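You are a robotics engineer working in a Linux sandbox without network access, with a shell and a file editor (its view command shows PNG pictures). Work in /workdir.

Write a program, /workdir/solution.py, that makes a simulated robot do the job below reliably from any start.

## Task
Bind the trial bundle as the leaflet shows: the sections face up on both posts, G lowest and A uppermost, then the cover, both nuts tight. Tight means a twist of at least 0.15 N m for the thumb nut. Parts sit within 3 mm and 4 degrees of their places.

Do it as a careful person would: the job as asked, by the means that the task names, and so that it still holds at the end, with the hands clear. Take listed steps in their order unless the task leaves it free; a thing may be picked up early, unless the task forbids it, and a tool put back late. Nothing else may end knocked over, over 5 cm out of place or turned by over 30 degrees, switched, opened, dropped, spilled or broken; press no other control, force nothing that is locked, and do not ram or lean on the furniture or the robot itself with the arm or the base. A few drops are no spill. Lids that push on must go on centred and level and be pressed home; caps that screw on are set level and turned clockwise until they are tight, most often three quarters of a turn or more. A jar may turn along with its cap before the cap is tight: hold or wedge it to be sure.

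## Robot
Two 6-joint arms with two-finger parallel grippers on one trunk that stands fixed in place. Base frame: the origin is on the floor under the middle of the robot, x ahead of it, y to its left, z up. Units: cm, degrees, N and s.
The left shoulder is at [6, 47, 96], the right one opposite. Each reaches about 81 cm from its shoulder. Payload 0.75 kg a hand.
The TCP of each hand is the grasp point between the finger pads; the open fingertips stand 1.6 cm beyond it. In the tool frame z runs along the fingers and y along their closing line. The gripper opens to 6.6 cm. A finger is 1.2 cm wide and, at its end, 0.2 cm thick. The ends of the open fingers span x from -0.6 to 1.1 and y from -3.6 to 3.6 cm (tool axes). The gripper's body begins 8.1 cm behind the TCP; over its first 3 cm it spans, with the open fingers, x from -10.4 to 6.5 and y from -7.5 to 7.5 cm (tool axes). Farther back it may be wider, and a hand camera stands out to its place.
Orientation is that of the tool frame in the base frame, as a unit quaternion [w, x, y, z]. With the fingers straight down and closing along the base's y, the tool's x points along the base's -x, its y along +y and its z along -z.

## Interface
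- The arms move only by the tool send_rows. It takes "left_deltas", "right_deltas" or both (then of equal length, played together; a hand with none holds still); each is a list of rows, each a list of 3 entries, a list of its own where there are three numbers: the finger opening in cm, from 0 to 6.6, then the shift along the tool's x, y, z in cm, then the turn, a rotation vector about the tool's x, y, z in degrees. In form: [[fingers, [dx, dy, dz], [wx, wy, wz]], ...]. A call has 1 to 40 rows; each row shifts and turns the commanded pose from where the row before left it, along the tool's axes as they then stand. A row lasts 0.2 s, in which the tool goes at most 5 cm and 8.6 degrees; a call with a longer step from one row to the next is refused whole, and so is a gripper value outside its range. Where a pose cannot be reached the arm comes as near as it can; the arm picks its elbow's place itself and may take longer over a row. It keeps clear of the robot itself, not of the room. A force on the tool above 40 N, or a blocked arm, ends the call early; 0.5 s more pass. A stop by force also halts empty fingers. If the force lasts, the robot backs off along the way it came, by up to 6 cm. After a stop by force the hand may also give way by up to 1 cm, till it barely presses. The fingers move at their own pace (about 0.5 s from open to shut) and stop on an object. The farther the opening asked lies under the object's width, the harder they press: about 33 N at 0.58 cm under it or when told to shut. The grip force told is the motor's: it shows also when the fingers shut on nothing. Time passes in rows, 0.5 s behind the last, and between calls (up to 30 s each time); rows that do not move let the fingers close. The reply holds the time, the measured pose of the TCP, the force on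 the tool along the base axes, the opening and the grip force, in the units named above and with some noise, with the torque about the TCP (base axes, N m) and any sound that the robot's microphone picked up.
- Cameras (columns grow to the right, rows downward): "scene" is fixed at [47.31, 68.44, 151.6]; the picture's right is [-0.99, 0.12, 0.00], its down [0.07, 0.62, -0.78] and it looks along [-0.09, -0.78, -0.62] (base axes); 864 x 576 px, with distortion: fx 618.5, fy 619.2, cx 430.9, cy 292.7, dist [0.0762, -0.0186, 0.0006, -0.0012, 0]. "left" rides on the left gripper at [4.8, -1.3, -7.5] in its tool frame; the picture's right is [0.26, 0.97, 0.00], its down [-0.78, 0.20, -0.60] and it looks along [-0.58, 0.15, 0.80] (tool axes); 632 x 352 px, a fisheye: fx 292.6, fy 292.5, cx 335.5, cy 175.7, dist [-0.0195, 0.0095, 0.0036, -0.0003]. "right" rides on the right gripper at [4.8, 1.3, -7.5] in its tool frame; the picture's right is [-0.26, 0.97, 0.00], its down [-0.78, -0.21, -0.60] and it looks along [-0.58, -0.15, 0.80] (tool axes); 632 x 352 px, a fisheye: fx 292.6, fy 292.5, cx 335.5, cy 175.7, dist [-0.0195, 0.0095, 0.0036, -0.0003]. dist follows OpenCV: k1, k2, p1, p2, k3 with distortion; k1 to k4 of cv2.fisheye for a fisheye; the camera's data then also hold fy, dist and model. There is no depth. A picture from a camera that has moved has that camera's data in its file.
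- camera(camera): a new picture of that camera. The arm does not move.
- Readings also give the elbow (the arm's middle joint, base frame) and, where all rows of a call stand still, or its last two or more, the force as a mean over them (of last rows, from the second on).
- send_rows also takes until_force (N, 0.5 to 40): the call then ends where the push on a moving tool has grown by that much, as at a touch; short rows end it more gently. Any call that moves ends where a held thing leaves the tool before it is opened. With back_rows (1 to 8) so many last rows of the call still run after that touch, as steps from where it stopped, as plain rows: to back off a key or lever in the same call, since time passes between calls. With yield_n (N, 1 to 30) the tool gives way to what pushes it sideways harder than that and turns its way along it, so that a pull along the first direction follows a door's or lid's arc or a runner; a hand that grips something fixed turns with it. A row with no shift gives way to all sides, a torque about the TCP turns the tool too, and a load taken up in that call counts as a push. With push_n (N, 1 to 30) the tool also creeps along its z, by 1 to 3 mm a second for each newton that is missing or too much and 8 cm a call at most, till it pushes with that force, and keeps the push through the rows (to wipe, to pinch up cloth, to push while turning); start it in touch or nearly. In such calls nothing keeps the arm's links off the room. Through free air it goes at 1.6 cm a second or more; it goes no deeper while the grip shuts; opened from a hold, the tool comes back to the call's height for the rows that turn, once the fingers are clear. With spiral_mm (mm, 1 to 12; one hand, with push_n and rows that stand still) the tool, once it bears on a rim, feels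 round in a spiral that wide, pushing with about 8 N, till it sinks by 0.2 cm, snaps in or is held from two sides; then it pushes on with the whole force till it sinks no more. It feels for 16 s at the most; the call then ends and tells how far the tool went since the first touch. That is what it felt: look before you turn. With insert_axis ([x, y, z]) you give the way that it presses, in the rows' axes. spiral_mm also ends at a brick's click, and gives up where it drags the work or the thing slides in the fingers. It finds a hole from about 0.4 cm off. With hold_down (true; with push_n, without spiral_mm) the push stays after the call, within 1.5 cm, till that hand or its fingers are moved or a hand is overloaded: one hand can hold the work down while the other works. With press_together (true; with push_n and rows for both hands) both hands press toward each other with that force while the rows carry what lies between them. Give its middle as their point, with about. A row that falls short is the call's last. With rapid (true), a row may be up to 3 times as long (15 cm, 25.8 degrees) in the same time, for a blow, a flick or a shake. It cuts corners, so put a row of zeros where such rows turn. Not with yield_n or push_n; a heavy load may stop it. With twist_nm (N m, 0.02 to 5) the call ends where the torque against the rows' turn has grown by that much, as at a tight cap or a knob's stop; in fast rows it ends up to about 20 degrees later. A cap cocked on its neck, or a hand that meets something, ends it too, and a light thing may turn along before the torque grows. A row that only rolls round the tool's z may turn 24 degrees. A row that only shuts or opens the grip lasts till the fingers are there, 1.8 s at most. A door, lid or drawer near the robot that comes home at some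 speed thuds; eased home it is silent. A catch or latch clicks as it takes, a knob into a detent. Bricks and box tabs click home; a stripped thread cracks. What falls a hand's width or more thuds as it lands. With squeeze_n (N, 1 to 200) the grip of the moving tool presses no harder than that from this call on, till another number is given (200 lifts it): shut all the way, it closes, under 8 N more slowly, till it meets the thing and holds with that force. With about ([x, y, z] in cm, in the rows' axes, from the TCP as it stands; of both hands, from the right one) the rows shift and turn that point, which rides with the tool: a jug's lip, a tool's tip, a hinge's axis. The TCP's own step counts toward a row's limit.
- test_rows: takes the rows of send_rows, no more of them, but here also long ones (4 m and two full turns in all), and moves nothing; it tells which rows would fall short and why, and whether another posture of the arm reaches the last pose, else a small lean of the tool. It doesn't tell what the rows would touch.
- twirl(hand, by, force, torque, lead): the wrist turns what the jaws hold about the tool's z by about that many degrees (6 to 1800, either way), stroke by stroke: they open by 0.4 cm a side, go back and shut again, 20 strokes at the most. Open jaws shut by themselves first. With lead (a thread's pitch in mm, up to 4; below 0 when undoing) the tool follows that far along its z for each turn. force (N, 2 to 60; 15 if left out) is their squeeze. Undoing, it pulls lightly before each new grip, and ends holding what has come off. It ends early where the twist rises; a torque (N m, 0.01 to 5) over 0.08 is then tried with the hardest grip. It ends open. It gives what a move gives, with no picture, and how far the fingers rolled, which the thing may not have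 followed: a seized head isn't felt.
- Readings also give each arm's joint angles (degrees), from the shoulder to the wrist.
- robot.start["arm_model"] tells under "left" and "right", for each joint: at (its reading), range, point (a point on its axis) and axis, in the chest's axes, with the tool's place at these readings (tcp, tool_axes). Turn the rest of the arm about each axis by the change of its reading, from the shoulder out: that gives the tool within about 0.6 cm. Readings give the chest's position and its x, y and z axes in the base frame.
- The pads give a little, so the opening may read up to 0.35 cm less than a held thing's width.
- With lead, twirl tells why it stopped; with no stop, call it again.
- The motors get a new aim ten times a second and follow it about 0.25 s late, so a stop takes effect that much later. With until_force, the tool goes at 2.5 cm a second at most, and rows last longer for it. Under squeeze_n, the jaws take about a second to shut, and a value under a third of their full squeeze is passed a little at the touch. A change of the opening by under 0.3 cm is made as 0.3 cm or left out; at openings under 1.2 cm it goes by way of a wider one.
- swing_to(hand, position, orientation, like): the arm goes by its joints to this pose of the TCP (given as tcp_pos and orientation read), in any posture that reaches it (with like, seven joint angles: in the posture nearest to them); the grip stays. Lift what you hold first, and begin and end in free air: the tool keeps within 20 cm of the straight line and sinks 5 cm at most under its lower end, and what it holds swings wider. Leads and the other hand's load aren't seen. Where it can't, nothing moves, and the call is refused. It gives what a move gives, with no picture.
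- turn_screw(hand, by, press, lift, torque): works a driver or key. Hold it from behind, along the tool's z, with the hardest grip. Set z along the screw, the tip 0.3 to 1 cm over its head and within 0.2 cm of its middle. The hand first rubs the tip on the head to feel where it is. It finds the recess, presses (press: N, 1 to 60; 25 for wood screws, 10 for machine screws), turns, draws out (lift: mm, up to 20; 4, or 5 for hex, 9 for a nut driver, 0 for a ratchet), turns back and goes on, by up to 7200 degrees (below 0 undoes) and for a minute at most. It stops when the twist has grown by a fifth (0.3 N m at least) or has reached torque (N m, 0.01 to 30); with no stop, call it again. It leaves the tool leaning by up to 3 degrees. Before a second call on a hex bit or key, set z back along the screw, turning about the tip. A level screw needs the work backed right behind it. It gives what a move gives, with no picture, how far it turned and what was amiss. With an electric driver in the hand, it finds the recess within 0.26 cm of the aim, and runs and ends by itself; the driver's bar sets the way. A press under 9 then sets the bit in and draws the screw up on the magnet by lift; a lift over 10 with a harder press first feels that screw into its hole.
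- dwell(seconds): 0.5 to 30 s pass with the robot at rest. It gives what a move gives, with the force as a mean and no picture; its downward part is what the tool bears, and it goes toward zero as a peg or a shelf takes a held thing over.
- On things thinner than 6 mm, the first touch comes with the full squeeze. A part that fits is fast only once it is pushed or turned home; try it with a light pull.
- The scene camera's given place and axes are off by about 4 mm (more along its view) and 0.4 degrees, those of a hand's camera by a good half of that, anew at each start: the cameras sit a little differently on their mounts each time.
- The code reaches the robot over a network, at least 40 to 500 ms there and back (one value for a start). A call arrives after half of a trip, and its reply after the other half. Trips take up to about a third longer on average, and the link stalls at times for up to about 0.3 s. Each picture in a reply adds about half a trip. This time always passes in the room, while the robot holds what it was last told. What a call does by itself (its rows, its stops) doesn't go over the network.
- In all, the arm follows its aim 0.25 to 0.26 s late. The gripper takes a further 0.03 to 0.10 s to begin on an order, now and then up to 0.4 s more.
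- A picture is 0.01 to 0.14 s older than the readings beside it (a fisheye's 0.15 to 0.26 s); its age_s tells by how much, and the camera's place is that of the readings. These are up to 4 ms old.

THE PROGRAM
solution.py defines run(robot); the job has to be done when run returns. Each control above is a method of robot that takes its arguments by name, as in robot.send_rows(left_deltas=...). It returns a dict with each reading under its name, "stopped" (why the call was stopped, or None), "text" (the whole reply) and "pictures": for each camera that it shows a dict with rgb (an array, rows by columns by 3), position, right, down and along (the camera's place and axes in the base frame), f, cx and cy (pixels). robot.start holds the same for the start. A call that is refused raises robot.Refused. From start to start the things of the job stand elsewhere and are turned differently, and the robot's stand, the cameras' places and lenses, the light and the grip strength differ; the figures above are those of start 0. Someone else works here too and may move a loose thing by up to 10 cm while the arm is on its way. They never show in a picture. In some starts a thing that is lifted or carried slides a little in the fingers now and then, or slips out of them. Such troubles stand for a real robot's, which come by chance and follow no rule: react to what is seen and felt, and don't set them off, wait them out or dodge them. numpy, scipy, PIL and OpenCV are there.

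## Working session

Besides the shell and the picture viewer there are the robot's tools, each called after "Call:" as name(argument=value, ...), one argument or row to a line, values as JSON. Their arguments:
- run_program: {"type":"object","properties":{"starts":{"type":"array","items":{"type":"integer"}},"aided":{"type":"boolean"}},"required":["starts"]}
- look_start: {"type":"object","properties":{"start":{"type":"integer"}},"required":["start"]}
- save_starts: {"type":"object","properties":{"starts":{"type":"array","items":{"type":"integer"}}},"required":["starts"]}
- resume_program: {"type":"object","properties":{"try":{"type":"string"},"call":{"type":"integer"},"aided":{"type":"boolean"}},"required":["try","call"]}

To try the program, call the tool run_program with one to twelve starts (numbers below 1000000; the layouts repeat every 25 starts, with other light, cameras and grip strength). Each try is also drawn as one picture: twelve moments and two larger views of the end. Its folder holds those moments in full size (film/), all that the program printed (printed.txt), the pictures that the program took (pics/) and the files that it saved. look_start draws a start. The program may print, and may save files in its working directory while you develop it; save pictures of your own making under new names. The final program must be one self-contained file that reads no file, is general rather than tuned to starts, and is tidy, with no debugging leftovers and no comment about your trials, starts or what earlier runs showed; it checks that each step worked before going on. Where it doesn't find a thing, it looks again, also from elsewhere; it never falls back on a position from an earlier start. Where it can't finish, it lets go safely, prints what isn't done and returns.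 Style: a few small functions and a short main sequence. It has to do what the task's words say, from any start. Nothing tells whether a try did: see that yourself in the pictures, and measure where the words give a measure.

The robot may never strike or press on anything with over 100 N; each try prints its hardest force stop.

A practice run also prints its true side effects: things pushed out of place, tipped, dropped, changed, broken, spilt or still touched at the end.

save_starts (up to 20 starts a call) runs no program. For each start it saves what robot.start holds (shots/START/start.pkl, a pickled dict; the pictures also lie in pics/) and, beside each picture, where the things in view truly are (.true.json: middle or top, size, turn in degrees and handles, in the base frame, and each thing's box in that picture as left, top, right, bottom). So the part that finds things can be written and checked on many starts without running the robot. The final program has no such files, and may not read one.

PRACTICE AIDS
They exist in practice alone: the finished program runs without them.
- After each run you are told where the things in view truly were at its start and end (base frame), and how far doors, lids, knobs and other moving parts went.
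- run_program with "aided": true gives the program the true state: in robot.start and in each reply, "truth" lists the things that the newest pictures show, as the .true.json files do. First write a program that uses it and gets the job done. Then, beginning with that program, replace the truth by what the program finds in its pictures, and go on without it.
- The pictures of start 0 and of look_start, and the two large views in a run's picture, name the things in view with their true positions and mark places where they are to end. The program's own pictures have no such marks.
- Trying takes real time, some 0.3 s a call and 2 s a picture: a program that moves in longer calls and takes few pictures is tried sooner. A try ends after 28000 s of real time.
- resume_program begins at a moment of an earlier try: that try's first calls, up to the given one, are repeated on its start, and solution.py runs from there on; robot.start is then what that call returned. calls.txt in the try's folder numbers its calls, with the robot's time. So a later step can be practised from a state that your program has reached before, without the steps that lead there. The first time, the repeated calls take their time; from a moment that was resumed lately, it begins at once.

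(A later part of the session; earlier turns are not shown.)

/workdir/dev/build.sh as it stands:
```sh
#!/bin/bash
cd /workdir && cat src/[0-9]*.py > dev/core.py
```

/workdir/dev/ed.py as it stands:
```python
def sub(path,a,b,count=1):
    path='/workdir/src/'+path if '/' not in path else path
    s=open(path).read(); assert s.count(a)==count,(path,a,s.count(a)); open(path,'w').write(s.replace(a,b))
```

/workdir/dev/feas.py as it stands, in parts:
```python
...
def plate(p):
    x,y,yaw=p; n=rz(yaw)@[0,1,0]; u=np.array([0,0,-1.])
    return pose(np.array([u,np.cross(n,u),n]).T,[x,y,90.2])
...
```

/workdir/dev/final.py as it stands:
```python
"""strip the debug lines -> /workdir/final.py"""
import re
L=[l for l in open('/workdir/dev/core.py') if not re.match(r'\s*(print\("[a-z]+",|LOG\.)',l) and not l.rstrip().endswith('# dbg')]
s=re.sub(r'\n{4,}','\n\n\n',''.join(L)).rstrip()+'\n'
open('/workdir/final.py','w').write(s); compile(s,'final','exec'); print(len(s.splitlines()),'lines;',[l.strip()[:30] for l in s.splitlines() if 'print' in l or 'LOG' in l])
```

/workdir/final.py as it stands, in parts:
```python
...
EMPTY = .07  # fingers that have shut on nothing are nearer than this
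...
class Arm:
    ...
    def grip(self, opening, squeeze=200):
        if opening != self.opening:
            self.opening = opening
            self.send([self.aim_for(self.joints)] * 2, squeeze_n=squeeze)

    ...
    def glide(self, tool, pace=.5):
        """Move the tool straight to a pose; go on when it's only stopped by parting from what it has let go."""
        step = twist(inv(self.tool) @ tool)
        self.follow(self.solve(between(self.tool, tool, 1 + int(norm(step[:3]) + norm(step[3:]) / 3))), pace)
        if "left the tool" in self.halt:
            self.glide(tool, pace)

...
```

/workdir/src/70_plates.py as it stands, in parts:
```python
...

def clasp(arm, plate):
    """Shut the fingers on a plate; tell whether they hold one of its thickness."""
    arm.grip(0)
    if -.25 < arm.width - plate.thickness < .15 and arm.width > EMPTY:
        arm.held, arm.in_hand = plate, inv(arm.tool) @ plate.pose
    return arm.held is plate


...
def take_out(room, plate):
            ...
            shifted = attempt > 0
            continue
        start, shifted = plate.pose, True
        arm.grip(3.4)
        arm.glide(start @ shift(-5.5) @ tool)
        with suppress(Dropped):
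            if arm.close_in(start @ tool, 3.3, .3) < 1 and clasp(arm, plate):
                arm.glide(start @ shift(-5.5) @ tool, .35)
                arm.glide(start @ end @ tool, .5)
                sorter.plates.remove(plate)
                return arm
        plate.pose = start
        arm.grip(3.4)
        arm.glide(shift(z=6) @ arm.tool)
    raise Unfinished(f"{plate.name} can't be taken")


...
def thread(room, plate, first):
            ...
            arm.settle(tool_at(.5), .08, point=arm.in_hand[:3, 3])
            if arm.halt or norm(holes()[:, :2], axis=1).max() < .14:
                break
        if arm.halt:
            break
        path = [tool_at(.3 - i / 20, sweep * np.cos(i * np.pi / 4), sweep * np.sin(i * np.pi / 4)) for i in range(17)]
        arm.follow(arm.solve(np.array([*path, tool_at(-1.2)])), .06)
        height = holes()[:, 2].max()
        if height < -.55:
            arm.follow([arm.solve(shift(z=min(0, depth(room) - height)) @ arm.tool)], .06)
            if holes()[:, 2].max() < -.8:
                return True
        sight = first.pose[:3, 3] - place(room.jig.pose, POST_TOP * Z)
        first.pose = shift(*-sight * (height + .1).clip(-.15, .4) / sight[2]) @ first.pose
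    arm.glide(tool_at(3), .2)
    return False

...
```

```bash
cd /workdir && cat src/80_nuts.py
```

```text
# ---------------------------------------------------------------- the nuts

NUT_OPENING = 3.5
HANDY = 1.5  # the greatest effort at which a nut is brought to its post
TIGHT = .15  # N m
RUN_DOWN = 1950  # a nut turns freely by at least so many degrees before it meets the cover
KEPT_OUT = Body([box((-40, 18.6), (-90, 90), (78, 84.2))])
# The parts of the table round the jig that are searched for nuts, one after another.
LOOKOUTS = [[(-20, -14), (-19, 0), (-20, 14)], [(-14, -16), (-6, -16), (1, -16)], [(-14, 16), (-6, 16), (1, 16)],
            [(-16, -8), (-16, 0), (-16, 8)], [(-28, -12), (-28, 0), (-28, 12)], [(-11, -4), (-11, 4)],
            [(-25, -25), (-10, -25)], [(-25, 25), (-10, 25)]]


def pinch(yaw, tilt, roll=0.):
    """The tool on a standing nut, turned about the nut's axis and leaning, with its tips just off the ground."""
    lean = np.radians(tilt)
    height = .35 + .55 * np.cos(lean) + .7 * abs(np.sin(lean))
    return shift(z=height) @ turn(z=yaw) @ turn(x=roll) @ turn(y=180 + tilt) @ shift(z=-1.05)


def effort(arm, joints):
    """A cost for fine work, which a stretched arm does badly."""
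    return arm.strain(joints) + ((52 - joints[..., 2]) / 14).clip(0) ** 2


def room_around(room, arm, tools):
    """How far a hand at these poses stays from all but the ground under its fingertips, and how far it is read
    to stay from the zone round the stand that the controller keeps it out of."""
    joints = arm.solve(tools).reshape(-1, 6)
    others = [body for body in room.obstacles(arm) if body is not room.table and body.pose is not room.jig.pose]
    hand = outline(gripper(NUT_OPENING))
    upper = place(tools.reshape(-1, 4, 4), hand[hand[:, 2] < -2])
    read = place(links(arm.shoulder, arm.side, joints - arm.errors[:6])[2], hand)
    clear = np.c_[gaps(arm, joints, others, NUT_OPENING), distances(upper, [room.table, room.bundle()]),
                  distances(read, [KEPT_OUT])]
    return clear.min(-1).reshape(tools.shape[:-2])


def spot_nuts(room, view):
    """The places, on the table or on the cover, where the picture shows small brass discs."""
    xs, ys = np.arange(-38, 9, .25), spread(42, .25)
    feet = grid(xs, ys, [TABLE - BOARD])
    hidden = ~view.clear(place(room.jig.pose, feet + Z), [room.bundle()])
    feet[hidden & (abs(feet[:, 0] + 6.2) < 7.7) & (abs(feet[:, 1]) < 10.8), 2] = room.height
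    feet = place(room.jig.pose, feet).reshape(len(xs), len(ys), 3)
    points = feet + .8 * Z
    sight = unit(points - view.pose[:3, 3])
    side = unit(np.cross(Z, sight))
    ways = [np.cos(angle) * side + np.sin(angle) * np.cross(sight, side) for angle in np.radians(np.arange(0, 360, 45))]
    red, green, blue = cv2.split(cv2.GaussianBlur(view.rgb, (0, 0), 1))
    brass = (9 * (3 * green - red - 2 * blue) / (red + green + blue + .03) - 1.25).clip(0, 1)
    inside, around = (np.mean([sample(brass, view.project(points + radius * way)) for way in ways], axis=0)
                      for radius in (.6, 1.7))
    score = cv2.GaussianBlur(inside - 1.3 * around, (0, 0), 1)
    peaks = np.flatnonzero((score == cv2.dilate(score, np.ones((13, 13)))) & (score > .2))
    peaks = peaks[np.argsort(-score.flat[peaks])]
    feet, points, sight = (each.reshape(-1, 3)[peaks] for each in (feet, points, sight))
    screens = [room.bundle(), *room.sorters, *room.furniture()]
    taken = [Nut(room.jig.pose @ shift(*post + z * Z)) for post in POSTS for z in (room.height, POST_TOP - .5)]
    shown = view.sees(points, screens) & view.clear(points + 5 * sight, taken) if len(peaks) else []
    print("spots", score.flat[peaks][shown], feet[shown].ravel())
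    return [shift(*foot) for foot in feet[shown][:4]]


def see_nut(room, view, frames, doubt):
    """The nut that fits a picture best, starting from each of these poses, of which the first is the likeliest.
    None if the fit is poor."""
    nuts, screens = [Nut(frame) for frame in frames], [room.bundle(), room.stand, *room.sorters]
    for nut in nuts:
        nut.met = fit(view, [nut], {nut: doubt}, screens, (8, 6, 4, 3, 2, 2))[0]
    best = max(nuts, key=lambda nut: nut.met @ (2, -1) + 5 * (nut is nuts[0]))
    print("nut", nuts.index(best), best.met, best.pose[:3, 3], best.pose[:3, 2]) if best.pose[2, 2] > .5 else 0
    return best if matched(best.met, 16, .6) else None


def nuts_in(room, view, axis=Z):
    """The loose nuts that a picture shows, each in the stance that fits best; in doubt, with the given axis."""
    for foot in spot_nuts(room, view):
        nuts = []
        for stance in STANCES:
            up, steps = abs(stance[2, :3]), (0, -.4, .4, -.8, .8) if stance[2, 2] > .5 else (0, -.5, .5)
            starts = shift(*grid(steps, steps).T) @ foot @ stance
            nuts.append(see_nut(room, view, starts, within(.6 - .45 * up, .5 + 25 * up)))
        if any(nuts):
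            print("stance", [int(nut.met @ (2, -1)) if nut else 0 for nut in nuts])
            yield max(filter(None, nuts), key=lambda nut: nut.met @ (2, -1) + 5 * (nut.pose[:3, 2] @ axis > .9))


def find_nut(room):
    arm, tried = room.right, []
    park(room, room.left)
    arm.grip(6.6)
    for spots in LOOKOUTS * 2:
        ghosts = [Nut(room.jig.pose @ shift(x, y, TABLE - BOARD)) for x, y in spots]
        screens = [room.bundle(), room.stand, *room.sorters]
        tried.append(viewpoint(room, arm, ghosts, 24, tried, screens=screens, cone=50))
        travel(room, arm, tried[-1])
        view = arm.look()
        if register(room, exact := copy(view), 3, room.bound):
            arm.calibrate(view := exact)
        for nut in nuts_in(room, view):
            return Nut(nut.foot)
    raise Unfinished("a nut is not found")


def placings(arm, tools, frame):
    """For each way of holding a nut: the best turn at which to bring it to that frame, and what this costs."""
    frames = frame @ turn(z=np.arange(0, 360, 15))
    joints = arm.solve(frames[:, None] @ tools)
    costs = effort(arm, joints) + abs(joints[..., 5]) / 300
    return frames[costs.argmin(0)], costs.min(0)


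def plan_pinch(room, arm, nut, post):
    """The pose of an arm's tool on a loose nut that leaves most room and, if it can, also suits the post; and its cost.
    A nut that has fallen over is taken across its disc, and as far as may be from its top."""
    random, most, axis = np.random.default_rng(0), np.array([np.inf, 57, 10]), nut.pose[:3, 2]
    cases = random.uniform([0, -50, -10], [360, 50, 10], (2500, 3))
    cases[:, 2] *= random.random(2500) ** 3
    for scale in 6, 3, 1.5, .7, 0:
        tools = pinch(*cases.T)
        poses = nut.foot @ tools @ APPROACH
        clear = room_around(room, arm, poses).min(0)
        costs = (effort(arm, arm.solve(poses)).max(0) + 2 * (1.8 - clear).clip(0) ** 2 - 20 * clear.clip(None, 0)
                 + abs(cases[:, 2]) / 6 + abs(cases[:, 1]) / 60
                 + (placings(arm, tools, post)[1].clip(0, HANDY) if arm is room.right else 2.5))
        if axis[2] < .5:
            costs += 15 * abs(tools[:, :3, 1] @ axis) + 10 * (tools[:, :3, 2] @ axis + 1.4 * axis[2] + .8)
        best = np.argsort(costs)[:30]
        cases = np.r_[cases[best], cases[best].repeat(10, 0) + random.normal(0, scale, (300, 3))].clip(-most, most)
    print("pinch", arm.hand, cases[0], clear[best[0]], costs[best[0]], arm.solve(poses[0, best[0]]))
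    return costs[best[0]], arm, tools[best[0]]


def squared(tool, nut):
    """How a nut lies in the hand once the pads have centred it and squared it up."""
    seen = inv(tool) @ nut.pose @ shift(z=DISC)
    return shift(seen[0, 3], 0, seen[2, 3]) @ turn(y=np.degrees(np.arctan2(seen[0, 2], seen[2, 2]))) @ shift(z=-DISC)


def slide(room, sorter, way):
    """Take an empty sorter by the walls of a middle slot and slide it along the table."""
    arm = room.left if sorter.pose[1, 3] > room.jig.pose[1, 3] else room.right
    slot, yaw, tilt = grid((-2.75, 2.75), (0, 180), spread(30, 10)).T
    tools = sorter.pose @ shift(0, slot, 3.2) @ pinch(yaw, tilt)
    tool = tools[np.argmin(effort(arm, arm.solve(np.array([tools, shift(*way) @ tools]))).sum(0) + abs(tilt) / 60)]
    park(room, room.other(arm))
    travel(room, arm, arm.solve(tool @ APPROACH[-1, 0]))
    arm.grip(4.4)
    arm.close_in(tool, 2, .4)
    arm.grip(0, 15)
    print("slide", arm.width, way)
    if arm.width > 1:
        arm.glide(shift(*way + .2 * Z) @ tool, .3)
        sorter.move(shift(*way))
        sorter.aside = sorter.aside + way
    arm.grip(4.4)
    arm.glide(arm.tool @ APPROACH[-1, 0])
    park(room, arm)


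def choose_pinch(room, nut, post):
    """The arm that takes a nut and its tool's pose on it: the right one, unless the left gets at it much better.
    A sorter that is in the way of both is slid aside."""
    for _ in range(3):
        plans = [plan_pinch(room, room.right, nut, post)]
        if plans[0][0] > 4:
            park(room, room.right)
            plans.append(plan_pinch(room, room.left, nut, post))
        cost, arm, tool = min(plans, key=lambda plan: plan[0])
        near = [sorter for sorter in room.sorters
                if distances(nut.pose[None, :3, 3], [sorter]) < 8 and not sorter.aside.any()]
        if cost < 8 or not near:
            break
        slide(room, near[0], 8 * unit((near[0].pose - nut.pose)[:3, 3] * [1, 1, 0]))
    if cost > 40:
        raise Unfinished("no hand can get at a nut")
    park(room, room.other(arm))
    return arm, tool


def pick_nut(room, nut, post):
    """Take a nut up, from its last known place if there is one; give the arm and the pose of its tool on the nut."""
    for attempt in range(8):
        aimed = nut or find_nut(room)
        arm, tool = choose_pinch(room, aimed, post)
        travel(room, arm, arm.solve(aimed.foot @ tool @ APPROACH[-1, 0]))
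        arm.grip(NUT_OPENING)
        seen = nuts_in(room, arm.look(), aimed.pose[:3, 2])
        nut = min(seen, key=lambda each: norm(each.foot - aimed.foot), default=None)
        if not nut or norm(nut.foot - aimed.foot) > 1.5 or nut.pose[:3, 2] @ aimed.pose[:3, 2] < .97:
            continue
        if arm.close_in(nut.foot @ tool, 1.5) < .35 + .1 * attempt:
            arm.grip(0)
        print("grip", arm.width, twist(inv(nut.foot @ tool) @ arm.tool))
        if abs(arm.width - 2 * NUT_RADIUS) < .4:
            arm.held, arm.in_hand = copy(nut), squared(arm.tool, nut)
        else:
            arm.grip(NUT_OPENING)
        with suppress(Dropped):
            arm.glide(shift(z=.5) @ arm.tool @ APPROACH[-1, 0], .4)
        if arm.held:
            return arm, tool
    raise Unfinished("a nut can't be taken up")


def see_held_nut(room, arm, view):
    slips = about(arm.tool @ shift(z=1.05), (0, -.4, .4), [0], (0, -.4, .4, -.8), [0], (0, -12, 12, -24, 24), [0])
    if seen := see_nut(room, view, slips @ arm.held.pose, within((.3, .2, .3), (2, 6, .1), DISC * Z)):
        arm.held.pose, arm.in_hand = seen.pose, inv(arm.tool) @ seen.pose
    return seen


def stays_behind(arm):
    """Pull the nut up with the lightest grip; tell whether the fingers come away without it."""
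    with suppress(Dropped):
        arm.grip(0, 1)
        arm.glide(shift(z=3) @ arm.tool, .1)
        arm.grip(0)
    return not arm.held


def release_nut(arm):
    arm.held = None
    arm.grip(NUT_OPENING)
    arm.glide(arm.tool @ APPROACH[-1, 0])


def resting_place(room, arm):
    """Where a hand can stand its nut so that the right one gets at it with ease: on the cover or before the jig.
    A nut that had fallen over is turned as far as may be, so that it topples upright."""
    spots = [[-8, 0, room.height]] if arm is room.right else grid((-28, -25, -22), spread(21, 3), [TABLE - BOARD])
    leans = [inv(Nut(lean).foot) @ lean for lean in turn(y=spread(100 * (arm.held.pose[2, 2] < .5), 10))]
    frames = room.jig.pose @ shift(*np.transpose(spots))[:, None] @ turn(z=np.arange(0, 360, 15))
    frames = (frames[:, :, None] @ leans).reshape(-1, 4, 4)
    frames = frames[np.argsort(effort(arm, arm.solve(frames @ inv(arm.in_hand))))[:1500]]
    tools, crowding = frames @ inv(arm.in_hand), [room.stand, *room.sorters]
    clear = room_around(room, arm, tools)
    costs = effort(arm, arm.solve(tools)) + (2 - clear).clip(0) ** 2 + 20 * (.5 - clear).clip(0) - 10 * frames[:, 2, 2]
    costs += (9 - distances(frames[:, None, :3, 3] + 5 * Z, crowding).min(-1)).clip(0) / 2
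    i = np.argmin(costs + norm(frames[:, :3, 3] - room.right.shoulder[:3, 3], axis=1) / 20)  # dbg
    print("rest", frames[i, :3, 2], tools[i, :3, 2], clear[i], arm.solve(tools[i]))
    return frames[np.argmin(costs + norm(frames[:, :3, 3] - room.right.shoulder[:3, 3], axis=1) / 20)]


def rest_nut(room, arm):
    """Stand the held nut down, to take it anew from there."""
    nut, frame = arm.held, resting_place(room, arm)
    travel(room, arm, arm.solve(shift(z=3) @ frame @ inv(arm.in_hand)))
    see_held_nut(room, arm, arm.look())
    arm.settle(shift(z=.3) @ frame @ inv(arm.in_hand), .4, point=arm.in_hand[:3, 3])
    arm.glide(shift(z=frame[2, 3] - .1 - nut.pose[2, 3]) @ arm.tool, .07)
    release_nut(arm)
    park(room, room.left)
    return Nut(Nut(frame).foot)


def sight_post(room, view, post, others):
    """Where a post's tip is for the right arm, from a picture of its own camera."""
    tries = []
    for start in shift(*grid((0, -.6, .6), (0, -.6, .6)).T):
        moved, cover, posts = copy(view), copy(room.stack[-1]), copy(room.posts)
        moved.pose = start @ view.pose
        free = {moved: within(.35, 1, place(inv(view.pose), post[:3, 3])),
                cover: within((.1, .1, .03), .3), posts: within((.1, .1, .01), .2)}
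        met = fit(moved, [cover, posts, room.jig], free, [*others, *room.bound], (14, 14, 10, 8, 6, 4, 3, 2))
        seen = place(view.pose @ inv(moved.pose) @ posts.pose @ inv(room.posts.pose), post[:3, 3])
        tries.append(((1, 3, 0) @ met @ (2, -1), seen))
        if matched(met[0], 40, .65) and matched(met[1], 10, .75):
            break
    print("post", len(tries), met.ravel(), max(tries, key=lambda entry: entry[0])[1] - post[:3, 3])
    return max(tries, key=lambda entry: entry[0])[1]


def seat_nut(room, post):
    """Put the held nut on a post by sight and let go of it; tell whether it went on."""
    arm, nut = room.right, room.right.held
    for attempt in range(3):
        (frame,), (cost,) = placings(arm, inv(arm.in_hand)[None], post)
        if attempt and cost > HANDY:
            break
        tool = frame @ inv(arm.in_hand)
        travel(room, arm, arm.solve(shift(z=4) @ tool))
        arm.glide(shift(*Z - unit(tool[:3, 0] * [1, 1, 0])) @ tool)
        view = arm.look()
        if not see_held_nut(room, arm, view) or (attempt and nut.pose[2, 2] < np.cos(np.radians(7))):
            break
        tip = sight_post(room, view, post, [nut])
        arm.settle(pose(frame[:3, :3], tip + .45 * Z) @ inv(arm.in_hand), .07, point=arm.in_hand[:3, 3])
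        arm.glide(shift(z=tip[2] - .8 - nut.pose[2, 3]) @ arm.tool, .07)
        slid_on = nut.pose[2, 3] < tip[2] - .55
        print("slid", nut.pose[:3, 3] - tip, arm.reply["right_wrist_force"])
        arm.rub_down(8)
        seen_on = see_held_nut(room, arm, arm.look()) and nut.pose[2, 3] < tip[2] - .55
        print("seat", nut.pose[:3, 3] - tip)
        if (slid_on and seen_on) or stays_behind(arm):
            release_nut(arm)
            return True
    return False


def plan_strokes(room, foot):
    """The tool's poses on a nut, 5 degrees apart, in the longest clockwise stroke that needs little lean."""
    arm, yaws, best = room.right, np.arange(720, 0, -5), (0,)
    for tilt in np.arange(0, -45, -4):
        tools = foot @ pinch(yaws, tilt)
        good = (effort(arm, arm.solve(tools)) < .5) & (room_around(room, arm, tools) > 1.2)
        for run in np.split(np.arange(len(yaws)), np.flatnonzero(np.diff(good)) + 1):
            if good[run[0]] and min(len(run), 60) + tilt / 5 > best[0]:
                best = min(len(run), 60) + tilt / 5, pinch(yaws[run[:60]], tilt)
                plan = tilt, yaws[run[:60]][[0, -1]]  # dbg
    if not best[0]:
        raise Unfinished("the right hand can't turn a nut on its post")
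    print("strokes", *plan)
    return best[1]


def stroke(arm, tools, careful_from):
    """Turn the gripped nut through these poses; from the given one on in short steps, till it is well tight or the
    pads slip. Give how many poses were passed, the greatest twist felt, and whether the pads slipped."""
    done, felt, narrowest, across = 0, 0, arm.width, (inv(tools[0]) @ arm.tool)[0, 3]
    while done < len(tools) - 1:
        path = tools[done + 1:max(done + 3, careful_from) + 1]
        went, done = arm.follow(arm.solve(path)), done + len(path)
        felt = max(felt, arm.reply["right_torque"] @ arm.told[:3, 2] / arm.told[2, 2])
        now = arm.reply["right_torque"] @ arm.told[:3, 2] / arm.told[2, 2]  # dbg
        drift, narrowest = (inv(tools[done]) @ arm.tool)[0, 3] - across, min(narrowest, arm.width)
        slipped = not went or abs(drift) > .55 or arm.width > narrowest + .08 or arm.width < 1.92
        LOG.append(f"{5 * done}:{now:.2f}/{drift:.1f}/{arm.width}")
        if slipped or felt > well_tight(tools[0]):
            break
    return done, felt, slipped


def well_tight(tool):
    """The twist to be felt on a tight nut: more with a leaning tool, which also feels other loads."""
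    return 2 * TIGHT + .1 * norm(tool[:2, 2])


def find_on_post(room, post, tool, turned):
    """Look at the nut on a post, turned on by so many degrees; give where it will stand once it is tight, or None."""
    arm, sunk = room.right, .45 * min(1, turned / RUN_DOWN)
    starts = shift(*grid((0, -.4, .4), (0, -.4, .4), [-.65 - sunk]).T) @ post
    travel(room, arm, arm.solve(shift(z=2.8) @ post @ tool))
    arm.glide(shift(z=.8) @ post @ tool)
    if nut := see_nut(room, arm.look(), starts, within(.4, .5)):
        return shift(*nut.pose[:3, 3] - (.45 - sunk) * Z)


def screw_down(room, post):
    """Turn a nut clockwise, stroke by stroke, till it is well tight or the hardest grip can do no more,
    and a new grip soon finds the same. Tell whether it got tight."""
    arm, seat, turned, tight = room.right, shift(z=room.height - POST_TOP) @ post, 0, False
    tools = plan_strokes(room, seat)
    for _ in range(4):
        foot = find_on_post(room, post, tools[0], turned)
        while foot is not None and turned < 2 * RUN_DOWN:
            arm.settle(foot @ tools[0], .25)
            arm.grip(0)
            if abs(arm.width - 2 * NUT_RADIUS) > .4:
                break
            pressed = shift(z=-.3 * (turned < RUN_DOWN / 3)) @ foot  # till the thread has taken
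            done, felt, slipped = stroke(arm, pressed @ tools, 0 if tight else (RUN_DOWN - turned) // 5)
            turned += 5 * done
            was_tight, tight = tight, felt > (TIGHT if slipped else well_tight(tools[0]))
            print("stroke", turned, *LOG, "SLIP" * bool(slipped))
            LOG.clear()
            if tight and was_tight and 5 * done <= 90 and turned > RUN_DOWN:
                room.bound.append(Nut(seat))
                release_nut(arm)
                return True
            arm.grip(NUT_OPENING)
            arm.follow(arm.solve(shift(z=1.5) @ foot @ tools[done::-1]))
        release_nut(arm)
    return False


def bind(room, post):
    """Put a nut on the post whose tip has this pose, and tighten it."""
    nut = None
    for _ in range(10):
        try:
            arm, tool = pick_nut(room, nut, post)
            handy = abs(tool[2, 1]) < .07 and tool[2, 2] < -.85 and placings(arm, tool[None], post)[1][0] < HANDY
            if not (arm is room.right and arm.held.pose[2, 2] > .5 and (nut or handy) and seat_nut(room, post)):
                nut = rest_nut(room, arm)
            elif screw_down(room, post):
                return
            else:
                nut = None
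        except Dropped:
            nut = None
    raise Unfinished("a nut is not tight")
```

```bash
cd /workdir && cat dev/ed.py && python3 - <<'E'
import sys; sys.path.insert(0,'dev')
from ed import sub
f='src/70_plates.py'
sub(f,'''def clasp(arm, plate):
    """Shut the fingers on a plate; tell whether they hold one of its thickness."""
    arm.grip(0)
    if -.25 < arm.width - plate.thickness < .15 and arm.width > EMPTY:
''','''def fills_grip(arm, plate):
    return -.25 < arm.width - plate.thickness < .15 and arm.width > EMPTY


def clasp(arm, plate):
    """Shut the fingers on a plate; tell whether they hold one of its thickness."""
    arm.grip(0)
    if fills_grip(arm, plate):
''')
sub(f,'''                arm.glide(start @ end @ tool, .5)
                sorter.plates.remove(plate)
                return arm
        plate.pose = start
''','''                if fills_grip(arm, plate):
                    arm.glide(start @ end @ tool, .5)
                    sorter.plates.remove(plate)
                    return arm
        arm.held, plate.pose = None, start
''')
sub(f,'if height < -.55:','if height < -.4:')
E
dev/build.sh; python3 dev/final.py; awk 'length>120' final.py; cat src/30_vision.py
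```

```text
def sub(path,a,b,count=1):
    path='/workdir/src/'+path if '/' not in path else path
    s=open(path).read(); assert s.count(a)==count,(path,a,s.count(a)); open(path,'w').write(s.replace(a,b))
1708 lines; ['print("The bundle is bound.")', 'print(f"Stopped, as {reason}. ']
# ---------------------------------------------------------------- pictures

PAINTS = {  # each in shade and in light, against the table's grey
    "white": [(1., 1., 1.), (1.3, 1.3, 1.3)],
    "grey": [(.48, .46, .45), (.58, .58, .57), (.75, .75, .74)],
    "black": [(.15, .15, .15), (.33, .33, .33)],
    "wood": [(.5, .37, .22), (.95, .77, .48), (1.2, 1.06, .84)],
    "purple": [(.27, .14, .28), (.55, .32, .58), (.72, .5, .78)],
    "red": [(.7, .24, .22), (1., .45, .42)],
    "orange": [(.95, .58, .23), (1.08, .75, .35), (1.25, .88, .48)],
    "yellow": [(.7, .54, .22), (.85, .7, .26), (1.2, 1.1, .5)],
    "green": [(.42, .7, .4), (.65, .97, .68)],
    "blue": [(.28, .43, .64), (.5, .72, 1.)],
    "pink": [(1.05, .76, .88), (1.25, 1.03, 1.18)]}


def tint(rgb):
    """Colours as two chroma values and a lightness that counts for little."""
    light = rgb.mean(-1) + .06
    return np.stack([(rgb[..., 0] - rgb[..., 1]) / light,
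                     .6 * (rgb[..., 0] + rgb[..., 1] - 2 * rgb[..., 2]) / light, .3 * np.log(light)], -1)


def sample(image, pixels):
    flat = np.nan_to_num(pixels).reshape(-1, pixels.shape[-2], 2).clip(-9, 9999).astype(np.float32)
    parts = [cv2.remap(image, flat[i:i + 30000], None, cv2.INTER_LINEAR, borderMode=cv2.BORDER_REPLICATE)
             for i in range(0, len(flat), 30000)]
    return np.concatenate(parts).reshape(pixels.shape[:-1] + image.shape[2:])


class View:
    """A picture, its lens, and the pose of its camera."""

    def __init__(self, picture, fingers=()):
        axes = np.array([picture["right"], picture["down"], picture["along"]]).T
        self.pose = pose(Rotation.from_matrix(axes).as_matrix(), picture["position"])
        self.lens, self.fingers = picture, fingers
        rgb = picture["rgb"].astype(np.float32) + 1
        red, green, blue = rgb[::4, ::4].reshape(-1, 3).T
        plain = (abs((red + blue) / green - 2) < .16) & (abs(blue / red - .88) < .2) & (green > 90)
        self.rgb = rgb / np.median(np.c_[red, green, blue][plain], axis=0) if plain.sum() > 50 else rgb / 170
        self.tint = tint(cv2.GaussianBlur(self.rgb, (0, 0), .7))
        self.paints, self.shares = dict(PAINTS), {}

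    def project(self, points):
        x, y, z = np.moveaxis(place(inv(self.pose), points), -1, 0)
        k = self.lens["dist"]
        if self.lens["model"] == "fisheye":
            radius = np.hypot(x, y) + 1e-9
            angle = np.arctan2(radius, z).clip(None, 1.5)
            scale = angle * np.polyval([*k[3::-1], 1], angle ** 2) / radius
            u, v = x * scale, y * scale
        else:
            x, y = (x / z.clip(1e-3)).clip(-1.5, 1.5), (y / z.clip(1e-3)).clip(-1.5, 1.5)
            r2 = x * x + y * y
            scale = np.polyval([k[4], k[1], k[0], 1], r2)
            u = x * scale + 2 * k[2] * x * y + k[3] * (r2 + 2 * x * x)
            v = y * scale + 2 * k[3] * x * y + k[2] * (r2 + 2 * y * y)
        return np.stack([self.lens["f"] * u + self.lens["cx"], self.lens["fy"] * v + self.lens["cy"]], -1)

    def holds(self, pixels):
        size = np.array(self.rgb.shape[1::-1])
        inside = ((pixels > 4) & (pixels < size - 5)).all(-1)
        if self.lens["model"] == "fisheye":
            inside &= norm(pixels - [self.lens["cx"], self.lens["cy"]], axis=-1) < 1.05 * self.lens["f"]
        return inside

    def clear(self, points, bodies):
        """Which points these bodies don't hide."""
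        clear = np.ones(len(points), bool)
        for body in bodies:
            back = inv(body.pose)
            eye, local = place(back, self.pose[:3, 3]), place(back, points)
            for solid in body.solids:
                clear[clear] = ~solid.hides(eye, local[clear])
        return clear

    def sees(self, points, bodies):
        return self.holds(self.project(points)) & self.clear(points, [*bodies, Body(self.fingers, self.pose)])

    def adapt(self, plate, bodies):
        """Add a plate's paint and its label's white, as the light falls on them here, to the known shades."""
        face = grid(np.arange(-13, 1), spread(9, 1.5), [.05])
        on_label = (abs(face[:, 0] + 8.2) < 2.5) & (abs(face[:, 1]) < 7) & plate.label
        for paint, part in (plate.paint, ~on_label), ("white", on_label):
            points = place(plate.pose, face[part])
            points = points[self.sees(points, [plate, *bodies])]
            if len(points) > 12:
                shade = np.median(sample(self.rgb, self.project(points)), axis=0)
                self.paints[paint], self.shares = [*self.paints[paint], shade], {}

    def marks(self, body, bodies):
        """The body's marks in sight: their points, their pixels and the way out of the paint in the picture."""
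        marks = body.marks_for(place(inv(body.pose), self.pose[:3, 3]))
        marks = marks[self.sees(place(body.pose, marks[:, 0]), bodies)]
        pixels, along, outward = (self.project(place(body.pose, marks[:, 0] + step))
                                  for step in (0, .05 * marks[:, 1], .05 * marks[:, 2]))
        normal = unit(along - pixels)[:, ::-1] * [1, -1]
        return place(body.pose, marks[:, 0]), pixels, normal * np.sign(((outward - pixels) * normal).sum(-1))[:, None]

    def share(self, paint):
        """For each pixel, how likely it is to show that paint."""
        if not self.shares:
            odds = {name: sum((.003 + cv2.transform(np.square(self.tint - shade), np.ones((1, 3)))) ** -2
                              for shade in tint(np.float32(shades))) for name, shades in self.paints.items()}
            total = sum(odds.values())
            self.shares = {name: (value / total).astype(np.float32) for name, value in odds.items()}
        return self.shares[paint]


def crossings(view, body, bodies, reach):
    """Where the picture shows the body's paint end, near each mark: points, normals, misses in pixels, weights."""
    points, pixels, normal = view.marks(body, bodies)
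    if not len(points):
        return points, normal, np.zeros(0), np.zeros(0)
    steps = np.arange(-reach - 2, reach + 2.1, .5)
    line = pixels[:, None] + normal[:, None] * steps[:, None]
    rgb = np.mean([sample(view.rgb, line + side * normal[:, None, ::-1] * [1, -1]) for side in (-1, 0, 1)], axis=0)
    if body.paint:
        share = sample(view.share(body.paint), line)
    else:
        share = ((norm(tint(rgb) - tint(rgb[:, -2:-1]), axis=-1) - .08) / .3).clip(0, 1)
    slope = norm(rgb[:, 2:] - rgb[:, :-2], axis=-1)
    peak = (slope[:, 3:-3] >= slope[:, 2:-4]) & (slope[:, 3:-3] >= slope[:, 4:-2])
    score = peak * (slope[:, 3:-3] / .06).clip(0, 1) * (share[:, :-8] - share[:, 8:]).clip(0)
    best = (score / (1 + (steps[4:-4] / reach) ** 2)).argmax(1)
    rows = np.arange(len(best))
    window = slope[rows[:, None], best[:, None] + np.arange(1, 6)]
    window = (window - .5 * window[:, 2:3]).clip(0) + 1e-9
    miss = steps[best + 4] + window @ np.linspace(-1, 1, 5) / window.sum(1)
    return points, normal, miss, (score[rows, best] / .4).clip(0, 1) * (score[rows, best] > .1)


def leverage(view, points, normal, frame):
    """Pixels along the normals that the points go for each cm and degree that they move with the frame."""
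    pixels = view.project(points)
    push = np.stack([((view.project(points + .01 * axis) - pixels) * normal).sum(-1) / .01
                     for axis in frame[:3, :3].T], -1)
    return np.c_[push, np.radians(np.cross(place(inv(frame), points), push))]


def within(shifts, turns, pivot=(0, 0, 0)):
    """How firmly a pose is believed that may be off by so many cm and degrees, at and about a point of its own."""
    rows = np.eye(6)
    rows[:3, 3:] = np.radians(np.cross(pivot, np.eye(3)))
    rows /= np.r_[np.ones(3) * shifts, np.ones(3) * turns][:, None]
    return rows.T @ rows


def fit(view, shown, free, others=(), reaches=(10, 10, 8, 6, 4, 3, 2, 2)):
    """Move what is free (bodies or the view, each with how firmly its pose is believed) till the shown bodies'
    marks lie on the picture's edges. Gives, for each shown body, how many marks met an edge and how many it shows."""
    expected, trust = [thing.pose for thing in free], block_diag(*free.values())
    for reach in reaches:
        matrix, met = trust.copy(), []
        vector = trust @ np.concatenate([twist(inv(thing.pose) @ first) for thing, first in zip(free, expected)])
        for body in shown:
            points, normal, miss, weight = crossings(view, body, [*shown, *others], reach)
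            met.append([np.sum((weight > 0) & (abs(miss) < 1.2)), len(miss)])
            weight = .3 * weight / (1 + (4 * miss / reach) ** 2) * (2 / reach) ** 2
            rows = np.hstack([leverage(view, points, normal, thing.pose) * ((thing is body) - (thing is view))
                              for thing in free])
            matrix += rows.T @ (rows * weight[:, None])
            vector += rows.T @ (miss * weight)
        covariance = inv(matrix)
        for i, (thing, step) in enumerate(zip(free, (covariance @ vector).reshape(-1, 6))):
            thing.pose, thing.scatter = thing.pose @ untwist(step), covariance[6 * i:6 * i + 6, 6 * i:6 * i + 6]
    return np.array(met)


def matched(met, least, share=.5):
    found, shown = met.reshape(-1, 2).sum(0)
    return found >= max(least, share * shown)


def contrast(view, body, frames, others, width, count=50):
    """For the body at each of these poses near its own: how well its paint ends where its marks are."""
    marks = body.marks_for(place(inv(body.pose), view.pose[:3, 3]))
    marks = marks[view.clear(place(body.pose, marks[:, 0]), others)]
    marks = marks[::len(marks) // count + 1]
    if not len(marks):
        return np.zeros(len(frames))
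    inner, outer = (view.project(place(frames, marks[:, 0] + side * marks[:, 2])) for side in (-width, width))
    share = view.share(body.paint)
    return ((sample(share, inner) - sample(share, outer)) * view.holds(outer)).mean(-1)


def about(frame, *ranges):
    """Motions in the room: each combination of these shifts (x, y, z) and turns (x, y, z) in the frame's axes."""
    return frame @ untwist(grid(*ranges)) @ inv(frame)


def search(view, bodies, motions, others=(), width=.5):
    """The motion after which the bodies match the picture best, and how well they then do."""
    score = np.mean([contrast(view, body, motions @ body.pose, [*bodies, *others], width)
                     for body in bodies if body.paint], axis=0)
    return motions[score.argmax()], score.max()
```

```bash
cd /workdir && ls runs | grep -E '^05[3-9]' | tr '\n' ' '; cp final.py solution.py; cp final.py keep/final_060.py; mkdir -p keep/src_060 && cp src/* keep/src_060/; python3 -m pyflakes solution.py 2>&1 | head; df -h /workdir | tail -1; du -sh runs
```

```text
053_start600 053_start601 053_start602 053_start604 053_start608 053_start609 053_start610 053_start611 053_start613 053_start616 053_start620 053_start621 055_start604 056_start553 057_start601 057_start604 057_start628 057_start630 057_start631 057_start632 057_start637 057_start639 057_start640 057_start642 057_start643 057_start649 058_start553 059_start601 059_start632 059_start650 059_start652 059_start658 059_start660 059_start661 059_start666 059_start669 059_start670 059_start671 059_start673 
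python3.13: No module named pyflakes
/dev/vda        252G   31G   51G  38% /
29G	runs
```

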